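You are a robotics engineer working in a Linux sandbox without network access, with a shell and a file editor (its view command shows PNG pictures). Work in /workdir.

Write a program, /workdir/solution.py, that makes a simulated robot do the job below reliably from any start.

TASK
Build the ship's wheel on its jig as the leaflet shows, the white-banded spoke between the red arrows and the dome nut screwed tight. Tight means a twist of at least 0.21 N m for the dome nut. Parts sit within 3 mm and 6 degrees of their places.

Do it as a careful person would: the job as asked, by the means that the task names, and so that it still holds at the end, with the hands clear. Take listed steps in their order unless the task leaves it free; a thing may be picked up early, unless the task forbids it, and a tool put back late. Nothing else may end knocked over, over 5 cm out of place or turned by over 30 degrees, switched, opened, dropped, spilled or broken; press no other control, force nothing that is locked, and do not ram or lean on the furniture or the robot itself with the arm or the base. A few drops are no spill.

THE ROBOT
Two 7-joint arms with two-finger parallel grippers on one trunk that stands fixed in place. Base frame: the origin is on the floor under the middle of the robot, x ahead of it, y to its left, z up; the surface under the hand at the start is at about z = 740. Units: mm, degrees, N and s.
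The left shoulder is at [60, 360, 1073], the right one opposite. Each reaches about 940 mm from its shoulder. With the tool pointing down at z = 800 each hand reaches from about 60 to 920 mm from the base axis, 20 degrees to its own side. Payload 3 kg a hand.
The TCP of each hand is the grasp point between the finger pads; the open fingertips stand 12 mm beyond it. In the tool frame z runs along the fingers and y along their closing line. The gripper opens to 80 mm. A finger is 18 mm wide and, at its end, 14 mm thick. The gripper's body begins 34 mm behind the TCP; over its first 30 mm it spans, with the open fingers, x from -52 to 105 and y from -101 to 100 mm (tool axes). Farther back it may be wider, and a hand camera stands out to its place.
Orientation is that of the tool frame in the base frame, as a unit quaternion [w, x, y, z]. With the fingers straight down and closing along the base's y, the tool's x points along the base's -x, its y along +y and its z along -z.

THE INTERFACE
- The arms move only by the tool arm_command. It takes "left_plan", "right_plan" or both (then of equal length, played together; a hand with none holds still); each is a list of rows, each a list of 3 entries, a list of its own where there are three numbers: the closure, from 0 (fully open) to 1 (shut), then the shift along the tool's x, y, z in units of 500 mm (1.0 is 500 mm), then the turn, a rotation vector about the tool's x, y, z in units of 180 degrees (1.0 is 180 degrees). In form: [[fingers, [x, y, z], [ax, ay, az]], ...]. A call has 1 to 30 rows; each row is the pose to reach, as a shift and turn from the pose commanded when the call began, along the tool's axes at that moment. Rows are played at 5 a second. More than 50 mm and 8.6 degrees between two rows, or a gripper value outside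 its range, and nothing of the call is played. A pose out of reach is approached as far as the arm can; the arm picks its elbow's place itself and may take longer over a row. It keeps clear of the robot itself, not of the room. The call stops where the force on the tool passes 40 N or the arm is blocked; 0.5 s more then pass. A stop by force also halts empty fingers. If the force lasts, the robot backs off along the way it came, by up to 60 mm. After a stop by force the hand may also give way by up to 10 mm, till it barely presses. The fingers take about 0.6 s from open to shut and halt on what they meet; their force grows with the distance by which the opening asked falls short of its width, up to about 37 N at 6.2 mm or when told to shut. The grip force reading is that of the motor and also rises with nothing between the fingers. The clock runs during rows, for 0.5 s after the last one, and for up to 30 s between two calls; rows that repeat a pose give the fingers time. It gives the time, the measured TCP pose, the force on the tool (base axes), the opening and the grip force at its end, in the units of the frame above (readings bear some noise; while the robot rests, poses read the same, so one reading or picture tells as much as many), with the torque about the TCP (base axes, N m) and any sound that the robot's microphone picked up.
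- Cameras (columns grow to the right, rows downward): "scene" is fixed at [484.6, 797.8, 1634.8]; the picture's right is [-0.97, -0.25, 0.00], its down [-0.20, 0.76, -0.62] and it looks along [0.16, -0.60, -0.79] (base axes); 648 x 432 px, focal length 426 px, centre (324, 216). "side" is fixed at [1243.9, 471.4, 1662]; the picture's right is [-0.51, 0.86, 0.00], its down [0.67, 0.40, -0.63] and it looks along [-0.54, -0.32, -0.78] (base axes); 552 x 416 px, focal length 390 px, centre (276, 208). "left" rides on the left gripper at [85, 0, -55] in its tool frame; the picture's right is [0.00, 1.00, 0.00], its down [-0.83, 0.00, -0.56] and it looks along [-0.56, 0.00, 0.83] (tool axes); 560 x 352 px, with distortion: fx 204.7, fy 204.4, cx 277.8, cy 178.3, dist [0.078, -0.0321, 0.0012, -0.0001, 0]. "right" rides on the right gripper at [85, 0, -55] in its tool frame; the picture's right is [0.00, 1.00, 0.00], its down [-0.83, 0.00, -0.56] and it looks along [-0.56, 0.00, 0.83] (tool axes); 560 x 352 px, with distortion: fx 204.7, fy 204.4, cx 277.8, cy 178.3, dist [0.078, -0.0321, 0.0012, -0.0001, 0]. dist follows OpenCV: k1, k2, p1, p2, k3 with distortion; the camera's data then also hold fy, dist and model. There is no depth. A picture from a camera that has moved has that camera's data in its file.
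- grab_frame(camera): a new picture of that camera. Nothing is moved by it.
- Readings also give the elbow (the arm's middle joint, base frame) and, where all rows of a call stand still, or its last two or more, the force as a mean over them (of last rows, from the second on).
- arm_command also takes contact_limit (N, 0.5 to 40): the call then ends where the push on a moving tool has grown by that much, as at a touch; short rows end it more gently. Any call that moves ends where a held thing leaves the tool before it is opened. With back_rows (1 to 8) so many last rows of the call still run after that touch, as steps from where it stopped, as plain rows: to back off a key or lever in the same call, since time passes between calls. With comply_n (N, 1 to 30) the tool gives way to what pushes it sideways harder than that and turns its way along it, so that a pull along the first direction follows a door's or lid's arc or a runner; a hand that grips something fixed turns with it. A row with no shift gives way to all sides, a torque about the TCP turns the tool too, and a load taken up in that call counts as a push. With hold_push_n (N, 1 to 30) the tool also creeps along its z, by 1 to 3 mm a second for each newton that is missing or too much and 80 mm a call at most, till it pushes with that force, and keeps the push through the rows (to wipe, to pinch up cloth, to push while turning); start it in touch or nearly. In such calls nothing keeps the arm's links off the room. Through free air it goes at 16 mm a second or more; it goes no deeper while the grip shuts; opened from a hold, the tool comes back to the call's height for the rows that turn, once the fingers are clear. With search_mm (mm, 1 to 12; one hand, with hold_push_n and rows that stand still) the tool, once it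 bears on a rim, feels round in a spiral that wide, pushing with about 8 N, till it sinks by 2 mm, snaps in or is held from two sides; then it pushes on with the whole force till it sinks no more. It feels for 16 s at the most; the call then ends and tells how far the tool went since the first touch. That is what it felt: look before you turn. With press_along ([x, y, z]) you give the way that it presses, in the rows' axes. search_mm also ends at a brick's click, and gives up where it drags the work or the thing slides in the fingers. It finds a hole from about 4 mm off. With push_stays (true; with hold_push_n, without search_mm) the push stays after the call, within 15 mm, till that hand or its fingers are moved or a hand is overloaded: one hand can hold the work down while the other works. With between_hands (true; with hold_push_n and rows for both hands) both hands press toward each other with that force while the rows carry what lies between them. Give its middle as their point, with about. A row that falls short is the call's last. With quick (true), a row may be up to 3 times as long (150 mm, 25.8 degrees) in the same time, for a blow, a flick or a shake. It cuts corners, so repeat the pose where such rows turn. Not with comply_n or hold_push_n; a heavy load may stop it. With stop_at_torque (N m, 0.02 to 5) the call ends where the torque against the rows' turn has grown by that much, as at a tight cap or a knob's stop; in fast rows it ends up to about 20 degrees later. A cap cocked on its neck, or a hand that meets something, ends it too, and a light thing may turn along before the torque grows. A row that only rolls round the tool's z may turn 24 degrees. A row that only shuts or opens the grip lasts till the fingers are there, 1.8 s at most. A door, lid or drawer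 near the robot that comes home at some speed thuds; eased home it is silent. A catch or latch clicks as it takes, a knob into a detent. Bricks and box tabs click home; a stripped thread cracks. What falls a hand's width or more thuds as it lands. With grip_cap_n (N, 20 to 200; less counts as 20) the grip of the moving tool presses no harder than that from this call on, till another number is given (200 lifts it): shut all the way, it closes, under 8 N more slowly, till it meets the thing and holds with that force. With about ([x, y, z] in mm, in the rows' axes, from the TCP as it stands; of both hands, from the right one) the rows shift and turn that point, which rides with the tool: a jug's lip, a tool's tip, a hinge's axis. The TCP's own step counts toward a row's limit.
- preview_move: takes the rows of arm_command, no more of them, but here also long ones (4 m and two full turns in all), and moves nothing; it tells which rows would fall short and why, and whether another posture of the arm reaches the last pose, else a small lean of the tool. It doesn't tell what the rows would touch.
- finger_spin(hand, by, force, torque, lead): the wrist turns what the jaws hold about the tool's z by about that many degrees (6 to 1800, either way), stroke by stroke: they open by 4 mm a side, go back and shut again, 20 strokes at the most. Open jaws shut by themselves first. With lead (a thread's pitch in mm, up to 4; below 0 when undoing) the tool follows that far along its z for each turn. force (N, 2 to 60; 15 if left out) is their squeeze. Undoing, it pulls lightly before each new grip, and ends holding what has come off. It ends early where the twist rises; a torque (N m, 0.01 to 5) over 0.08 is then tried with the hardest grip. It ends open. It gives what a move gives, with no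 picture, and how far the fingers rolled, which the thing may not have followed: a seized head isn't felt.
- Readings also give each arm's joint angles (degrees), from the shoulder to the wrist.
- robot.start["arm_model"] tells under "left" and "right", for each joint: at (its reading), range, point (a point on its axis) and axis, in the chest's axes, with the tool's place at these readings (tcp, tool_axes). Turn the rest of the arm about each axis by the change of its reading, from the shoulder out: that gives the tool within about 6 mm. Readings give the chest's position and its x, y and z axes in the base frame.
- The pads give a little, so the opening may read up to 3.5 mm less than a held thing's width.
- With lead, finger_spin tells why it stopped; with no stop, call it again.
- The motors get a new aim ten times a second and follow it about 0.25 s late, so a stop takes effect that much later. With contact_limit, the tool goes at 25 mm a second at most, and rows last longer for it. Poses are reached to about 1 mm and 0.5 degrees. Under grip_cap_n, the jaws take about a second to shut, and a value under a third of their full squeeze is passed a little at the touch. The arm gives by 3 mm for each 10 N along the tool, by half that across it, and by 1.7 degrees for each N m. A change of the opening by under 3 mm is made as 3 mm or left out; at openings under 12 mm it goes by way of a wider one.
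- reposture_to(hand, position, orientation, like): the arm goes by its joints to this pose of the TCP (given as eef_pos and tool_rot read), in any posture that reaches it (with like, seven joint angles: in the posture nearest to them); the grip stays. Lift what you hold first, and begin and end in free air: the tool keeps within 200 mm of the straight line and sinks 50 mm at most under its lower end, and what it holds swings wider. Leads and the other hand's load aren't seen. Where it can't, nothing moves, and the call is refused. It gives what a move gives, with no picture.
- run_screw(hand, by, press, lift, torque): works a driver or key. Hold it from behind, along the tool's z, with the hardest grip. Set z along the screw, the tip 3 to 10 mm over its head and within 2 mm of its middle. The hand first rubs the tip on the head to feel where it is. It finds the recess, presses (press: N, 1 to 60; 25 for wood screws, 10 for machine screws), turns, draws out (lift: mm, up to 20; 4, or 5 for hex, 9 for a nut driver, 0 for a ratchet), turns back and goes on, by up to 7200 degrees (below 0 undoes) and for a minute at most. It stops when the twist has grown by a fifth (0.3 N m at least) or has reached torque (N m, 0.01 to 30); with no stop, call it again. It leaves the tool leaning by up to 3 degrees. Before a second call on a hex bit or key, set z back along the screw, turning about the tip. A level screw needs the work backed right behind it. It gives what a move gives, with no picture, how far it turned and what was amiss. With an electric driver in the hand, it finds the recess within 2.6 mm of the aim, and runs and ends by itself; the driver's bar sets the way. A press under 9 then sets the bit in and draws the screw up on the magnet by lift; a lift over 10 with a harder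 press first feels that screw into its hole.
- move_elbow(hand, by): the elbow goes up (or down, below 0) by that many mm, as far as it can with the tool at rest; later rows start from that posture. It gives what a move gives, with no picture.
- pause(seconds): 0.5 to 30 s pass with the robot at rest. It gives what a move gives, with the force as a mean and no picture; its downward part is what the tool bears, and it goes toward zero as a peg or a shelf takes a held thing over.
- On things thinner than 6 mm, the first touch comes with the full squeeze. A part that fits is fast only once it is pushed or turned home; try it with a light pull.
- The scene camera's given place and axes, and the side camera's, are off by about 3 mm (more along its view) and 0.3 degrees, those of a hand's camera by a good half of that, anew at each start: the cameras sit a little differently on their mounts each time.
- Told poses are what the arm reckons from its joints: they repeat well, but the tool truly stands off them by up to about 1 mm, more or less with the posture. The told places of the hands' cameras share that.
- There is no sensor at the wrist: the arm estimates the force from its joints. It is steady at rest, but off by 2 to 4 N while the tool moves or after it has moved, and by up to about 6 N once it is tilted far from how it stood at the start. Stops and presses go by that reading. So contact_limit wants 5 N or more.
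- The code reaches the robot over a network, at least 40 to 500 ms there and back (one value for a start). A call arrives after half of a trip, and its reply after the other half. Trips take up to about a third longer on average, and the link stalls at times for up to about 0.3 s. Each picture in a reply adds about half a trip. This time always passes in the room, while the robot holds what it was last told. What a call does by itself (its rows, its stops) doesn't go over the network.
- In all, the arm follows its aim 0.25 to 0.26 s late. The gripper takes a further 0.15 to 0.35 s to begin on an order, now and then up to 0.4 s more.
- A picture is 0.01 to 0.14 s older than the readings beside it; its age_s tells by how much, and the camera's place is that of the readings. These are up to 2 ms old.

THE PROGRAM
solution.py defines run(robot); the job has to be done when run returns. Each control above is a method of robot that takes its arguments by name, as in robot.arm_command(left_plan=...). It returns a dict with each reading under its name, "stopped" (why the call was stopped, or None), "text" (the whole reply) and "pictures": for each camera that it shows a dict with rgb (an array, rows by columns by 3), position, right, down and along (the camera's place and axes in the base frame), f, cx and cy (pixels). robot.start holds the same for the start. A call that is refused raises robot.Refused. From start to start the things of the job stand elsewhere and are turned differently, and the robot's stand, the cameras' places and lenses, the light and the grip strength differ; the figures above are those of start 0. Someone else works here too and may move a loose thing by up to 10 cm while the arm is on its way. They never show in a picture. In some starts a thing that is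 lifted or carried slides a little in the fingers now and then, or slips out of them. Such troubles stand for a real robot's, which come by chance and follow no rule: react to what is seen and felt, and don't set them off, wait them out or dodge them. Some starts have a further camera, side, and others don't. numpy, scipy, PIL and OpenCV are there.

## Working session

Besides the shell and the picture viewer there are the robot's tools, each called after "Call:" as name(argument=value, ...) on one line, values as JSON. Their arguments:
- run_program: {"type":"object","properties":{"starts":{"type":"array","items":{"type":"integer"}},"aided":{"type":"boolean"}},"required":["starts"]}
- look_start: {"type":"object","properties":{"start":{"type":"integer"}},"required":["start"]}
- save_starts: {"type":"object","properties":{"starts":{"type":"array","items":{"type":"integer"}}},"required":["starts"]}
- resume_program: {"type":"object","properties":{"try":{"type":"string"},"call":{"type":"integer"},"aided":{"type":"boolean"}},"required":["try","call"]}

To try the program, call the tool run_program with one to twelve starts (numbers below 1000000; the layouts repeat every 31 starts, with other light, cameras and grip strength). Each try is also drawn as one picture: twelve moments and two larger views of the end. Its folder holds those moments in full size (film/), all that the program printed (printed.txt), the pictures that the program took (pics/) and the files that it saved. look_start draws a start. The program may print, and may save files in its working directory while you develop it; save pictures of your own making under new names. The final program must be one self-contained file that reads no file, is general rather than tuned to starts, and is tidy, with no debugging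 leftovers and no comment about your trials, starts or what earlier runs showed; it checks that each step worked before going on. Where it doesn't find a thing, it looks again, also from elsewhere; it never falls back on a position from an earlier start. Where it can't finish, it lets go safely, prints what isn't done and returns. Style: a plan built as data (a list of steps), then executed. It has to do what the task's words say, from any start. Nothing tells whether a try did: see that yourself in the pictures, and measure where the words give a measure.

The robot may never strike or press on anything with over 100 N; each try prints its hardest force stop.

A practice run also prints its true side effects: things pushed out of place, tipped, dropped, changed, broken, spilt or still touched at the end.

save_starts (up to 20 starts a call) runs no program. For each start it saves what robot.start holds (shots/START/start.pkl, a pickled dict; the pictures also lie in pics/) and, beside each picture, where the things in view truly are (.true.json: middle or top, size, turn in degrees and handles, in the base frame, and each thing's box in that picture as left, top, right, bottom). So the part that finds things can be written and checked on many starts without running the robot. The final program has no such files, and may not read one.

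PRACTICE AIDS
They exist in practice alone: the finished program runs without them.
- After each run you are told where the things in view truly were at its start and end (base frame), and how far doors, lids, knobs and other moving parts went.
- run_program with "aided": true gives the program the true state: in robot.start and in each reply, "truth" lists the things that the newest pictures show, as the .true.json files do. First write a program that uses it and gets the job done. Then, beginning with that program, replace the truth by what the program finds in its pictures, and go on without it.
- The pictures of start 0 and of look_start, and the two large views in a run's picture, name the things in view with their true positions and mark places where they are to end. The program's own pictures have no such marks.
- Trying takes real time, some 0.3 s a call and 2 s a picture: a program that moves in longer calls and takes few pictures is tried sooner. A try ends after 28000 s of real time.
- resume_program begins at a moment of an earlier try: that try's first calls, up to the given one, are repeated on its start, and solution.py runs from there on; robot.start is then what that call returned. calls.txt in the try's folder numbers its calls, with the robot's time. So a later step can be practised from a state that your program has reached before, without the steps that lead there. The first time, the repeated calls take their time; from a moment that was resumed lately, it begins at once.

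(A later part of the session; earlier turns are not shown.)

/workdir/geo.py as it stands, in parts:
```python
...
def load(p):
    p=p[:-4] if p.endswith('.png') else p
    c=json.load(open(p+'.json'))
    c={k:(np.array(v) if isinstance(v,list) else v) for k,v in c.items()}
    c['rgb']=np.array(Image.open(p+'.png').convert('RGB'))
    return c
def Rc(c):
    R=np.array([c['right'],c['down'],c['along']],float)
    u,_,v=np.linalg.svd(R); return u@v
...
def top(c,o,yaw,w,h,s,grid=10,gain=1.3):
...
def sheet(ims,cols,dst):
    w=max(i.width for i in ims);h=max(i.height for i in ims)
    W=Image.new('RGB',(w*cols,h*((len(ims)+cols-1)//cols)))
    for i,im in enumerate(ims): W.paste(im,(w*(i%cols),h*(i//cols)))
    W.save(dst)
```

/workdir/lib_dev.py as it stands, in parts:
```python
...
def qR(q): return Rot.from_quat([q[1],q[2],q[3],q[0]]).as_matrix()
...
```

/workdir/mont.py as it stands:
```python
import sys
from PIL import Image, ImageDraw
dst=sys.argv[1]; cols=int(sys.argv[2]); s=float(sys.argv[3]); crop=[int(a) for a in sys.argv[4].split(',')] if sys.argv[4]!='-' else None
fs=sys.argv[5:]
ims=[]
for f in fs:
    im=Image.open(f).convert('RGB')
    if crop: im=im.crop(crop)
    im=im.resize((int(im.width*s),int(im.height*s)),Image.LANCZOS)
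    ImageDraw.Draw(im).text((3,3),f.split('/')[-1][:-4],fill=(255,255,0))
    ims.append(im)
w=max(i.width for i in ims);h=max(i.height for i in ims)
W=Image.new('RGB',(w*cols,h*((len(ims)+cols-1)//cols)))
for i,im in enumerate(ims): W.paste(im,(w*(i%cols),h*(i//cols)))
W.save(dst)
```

View /workdir/runs/006_start5/film.png

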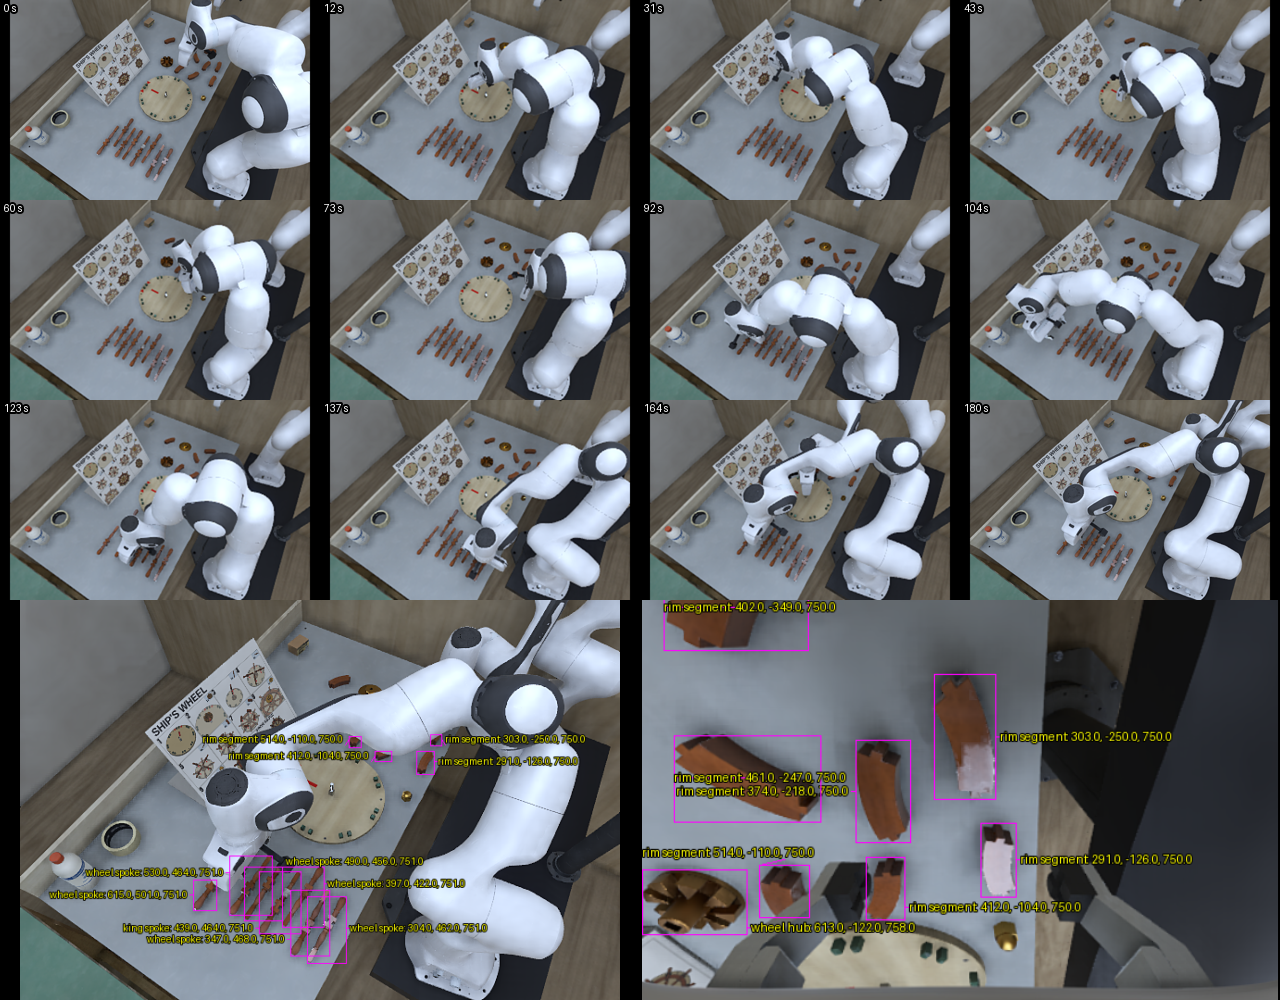

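```bash
cd /workdir; python3 - <<'E'
import glob
fs=[f for f in sorted(glob.glob('runs/006_start5/pics/*.png')) if '/000' not in f]
tags=[' '.join(l.split()[1:4]) for l in open('runs/006_start5/printed.txt') if l.startswith('SHOT')]
print('; '.join(f.split('/')[-1][:3]+' '+t for f,t in zip(fs,tags)))
E
tail -12 runs/006_start5/calls.txt | cut -c1-250; ls runs/006_start5/film
```

```text
002 jig 45 0; 005 jig -45 0; 007 jig -135 0; 010 jig -210 0; 014 jig 0 34; 017 pegs 0 34; 022 pegs 0 0; 027 pegs -90 0; 032 pegs -180 0; 037 post -180 0; 042 post -90 0; 047 post 0 34; 051 nut 0 34; 056 nut 0 0; 061 nut -90 0; 066 nut -180 0; 071 spoke -180 -25; 076 spoke -180 0; 081 spoke -90 0; 086 spoke 0 0; 090 spoke 0 34; 095 spoke 0 20; 100 spoke 90 0; 105 king 0 34; 109 king 0 0; 116 king -180 0; 121 near -90 0; 127 near 60 0; 131 jig -45 0; 133 jig 45 0; 135 jig 135 0; 138 jig 210 0; 141 near 90 0; 146 near 90 0; 150 near -60 0
114 168.5 s arm_command
115 170.9 s arm_command
116 171.1 s grab_frame
117 173.2 s arm_command
118 174.9 s arm_command
119 175.8 s arm_command
120 176.0 s grab_frame
121 177.0 s arm_command
122 177.9 s arm_command
123 178.8 s arm_command
124 178.9 s grab_frame
125 180.2 s arm_command
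00_0s.png
01_12s.png
02_31s.png
03_43s.png
04_60s.png
05_73s.png
06_92s.png
07_104s.png
08_123s.png
09_137s.png
10_164s.png
11_180s.png
```

```bash
cd /workdir; python3 - <<'E'
from geo import *
P='runs/006_start5/pics/%03d_left'
ims=[top(load(P%90),[615,501,751],90,200,40,9,grid=5),top(load(P%90),[615,501,762],90,200,40,9,grid=5),top(load(P%105),[439,464,751],90,200,40,9,grid=5)]
im=Image.open(P%71+'.png').crop((110,140,450,220)).resize((1800,423),Image.LANCZOS)
W=Image.new('RGB',(1800,360*3+423))
for i,a in enumerate(ims): W.paste(a,(0,360*i))
W.paste(im,(0,1080));W.save('v/a.png')
ims=[top(load(P%14),[490,117,748],0,320,320,3,grid=10),top(load(P%17),[630,117,748],0,80,106,9,grid=5)]
sheet(ims,2,'v/b.png')
E
```

```text
(no output)
```

View /workdir/v/a.png

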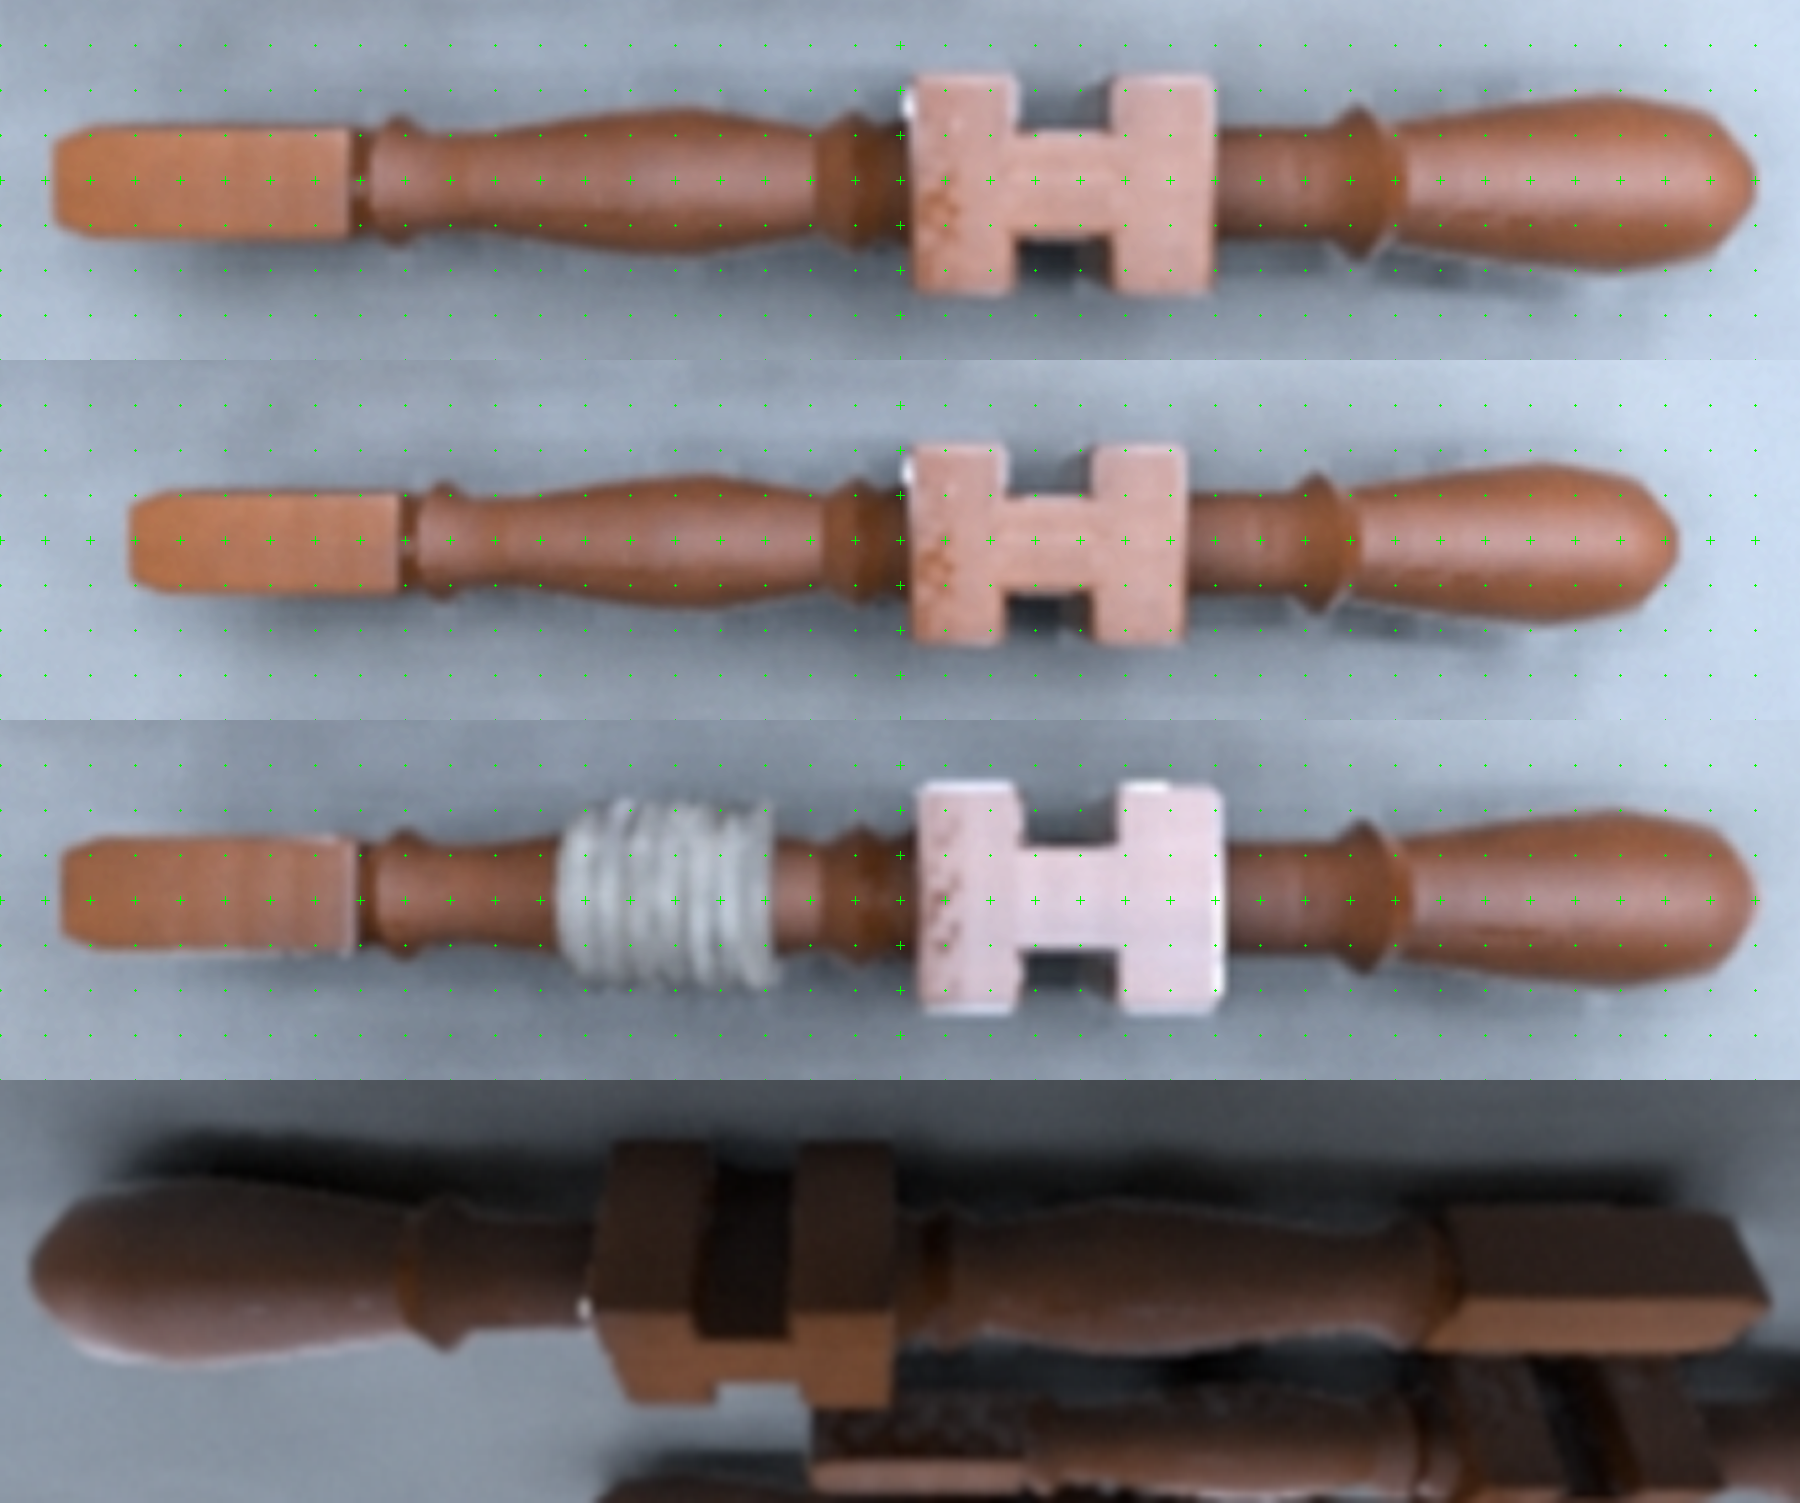

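View /workdir/v/b.png

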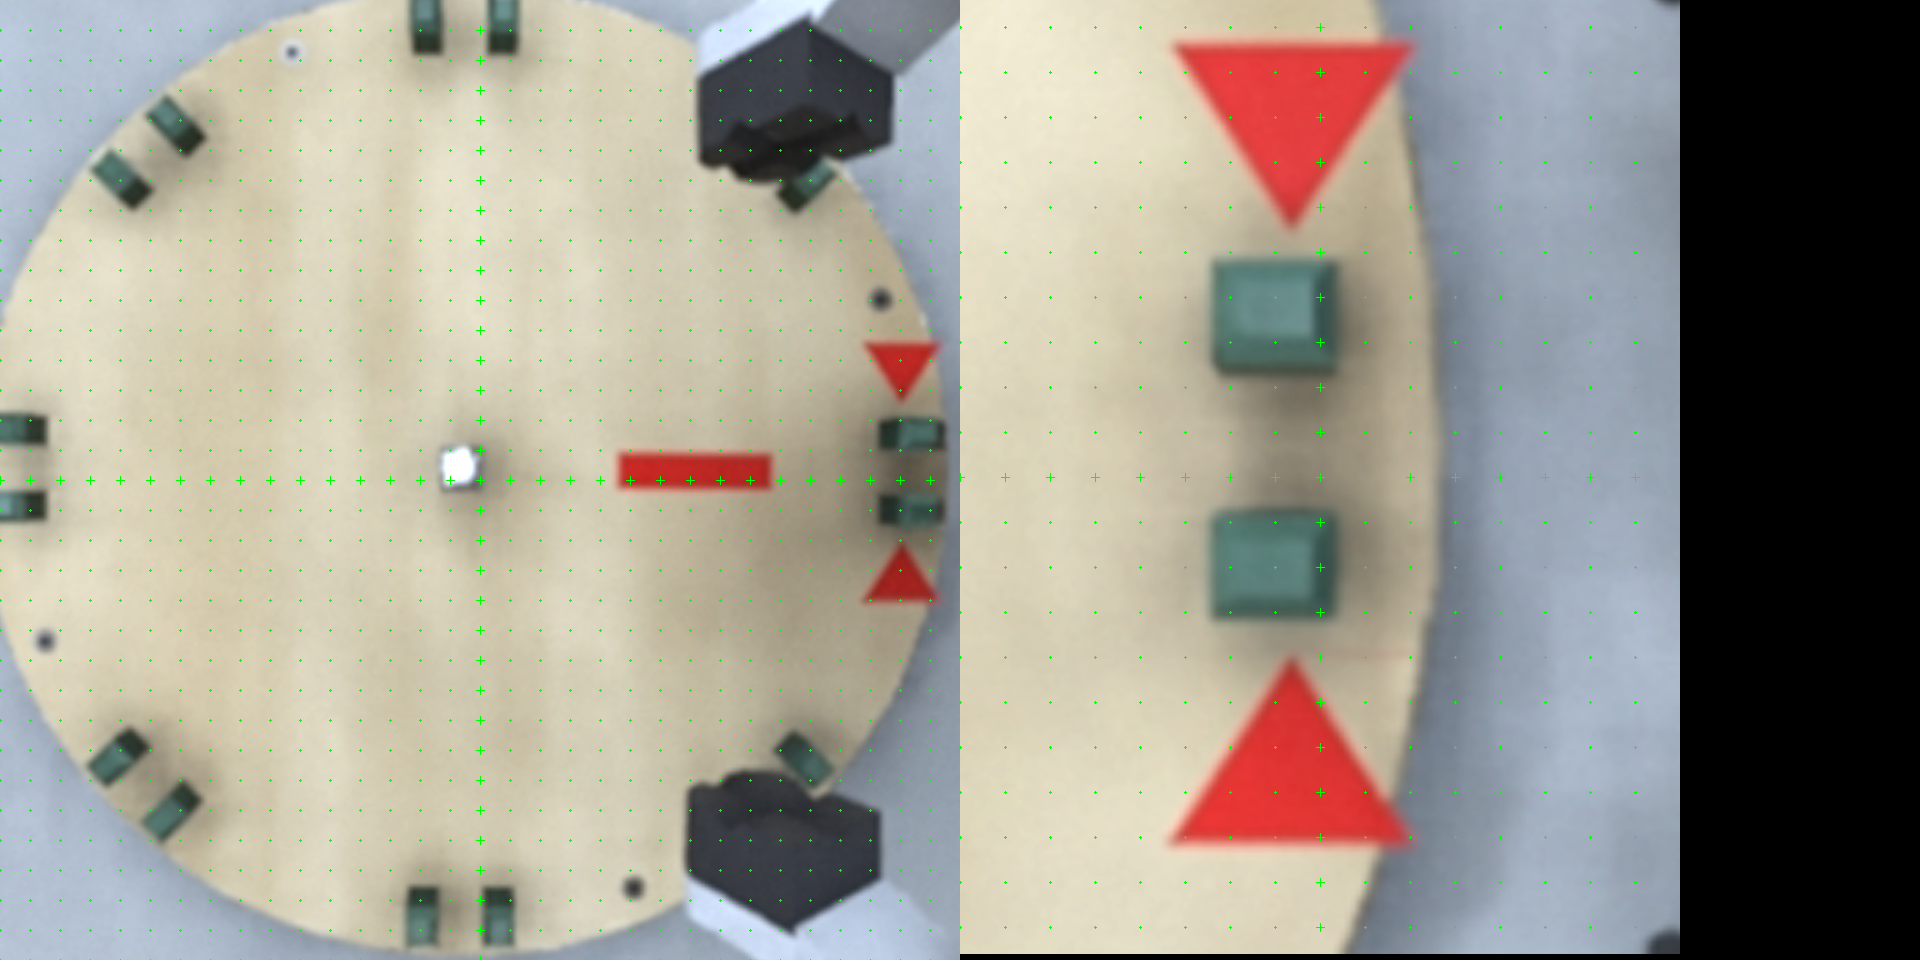

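```bash
cd /workdir; python3 - <<'E'
import pickle,numpy as np
from lib_dev import *
from geo import Rc
np.set_printoptions(precision=2,suppress=True)
for s in range(8):
    d=pickle.load(open(f'shots/{s}/start.pkl','rb'))
    o=[]
    for h in('left','right'):
        c=d['pictures'][h];R=qR(d[h+'_tool_rot'])
        o+=[R.T@(c['position']-d[h+'_eef_pos']),Rot.from_matrix(R.T@Rc(c).T).as_euler('zyx',degrees=True),c['f'],c['cx']]
    print(*o)
E
P=runs/006_start5/pics; python3 mont.py v/a.png 4 4.5 228,125,328,225 $P/{051,056,061,066,022,027,037,047}_left.png;  python3 mont.py v/b.png 2 3.4 0,160,280,352 $P/056_left.png runs/005_start5/pics/227_right.png
```

```text
[ 83.9   0.2 -54.6] [ 89.95 -34.18  -0.04] 204.7 277.8 [ 85.4   0.4 -54.2] [ 89.94 -34.13  -0.04] 204.7 277.8
[ 85.   -1.2 -54.5] [ 89.96 -34.28  -0.06] 204.7 277.8 [ 84.8    0.46 -54.5 ] [ 89.99 -34.27  -0.06] 204.7 277.8
[ 84.3   0.6 -54.8] [ 89.95 -34.2   -0.1 ] 204.7 277.8 [ 85.8   0.  -54.1] [ 89.94 -34.21  -0.12] 204.7 277.8
[ 86.4  -0.7 -54.7] [ 90.03 -34.22   0.06] 204.7 277.8 [ 84.5  -0.2 -53.9] [ 90.11 -34.27   0.15] 204.7 277.8
[ 85.     1.27 -54.6 ] [ 90.   -34.19  -0.  ] 204.7 277.8 [ 85.3  -0.2 -54.6] [ 89.94 -34.16  -0.06] 204.7 277.8
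[ 84.2   0.2 -54.6] [ 90.01 -34.07   0.02] 204.7 277.8 [ 85.42   0.39 -54.46] [ 90.02 -34.05  -0.03] 204.7 277.8
[ 84.    0.6 -54.5] [ 90.02 -34.16   0.04] 204.7 277.8 [ 85.4   0.  -54.2] [ 90.   -34.17   0.01] 204.7 277.8
[ 85.9  -0.3 -54.7] [ 89.98 -34.28  -0.03] 204.7 277.8 [ 84.8   -0.17 -54.8 ] [ 89.91 -34.25  -0.1 ] 204.7 277.8
```

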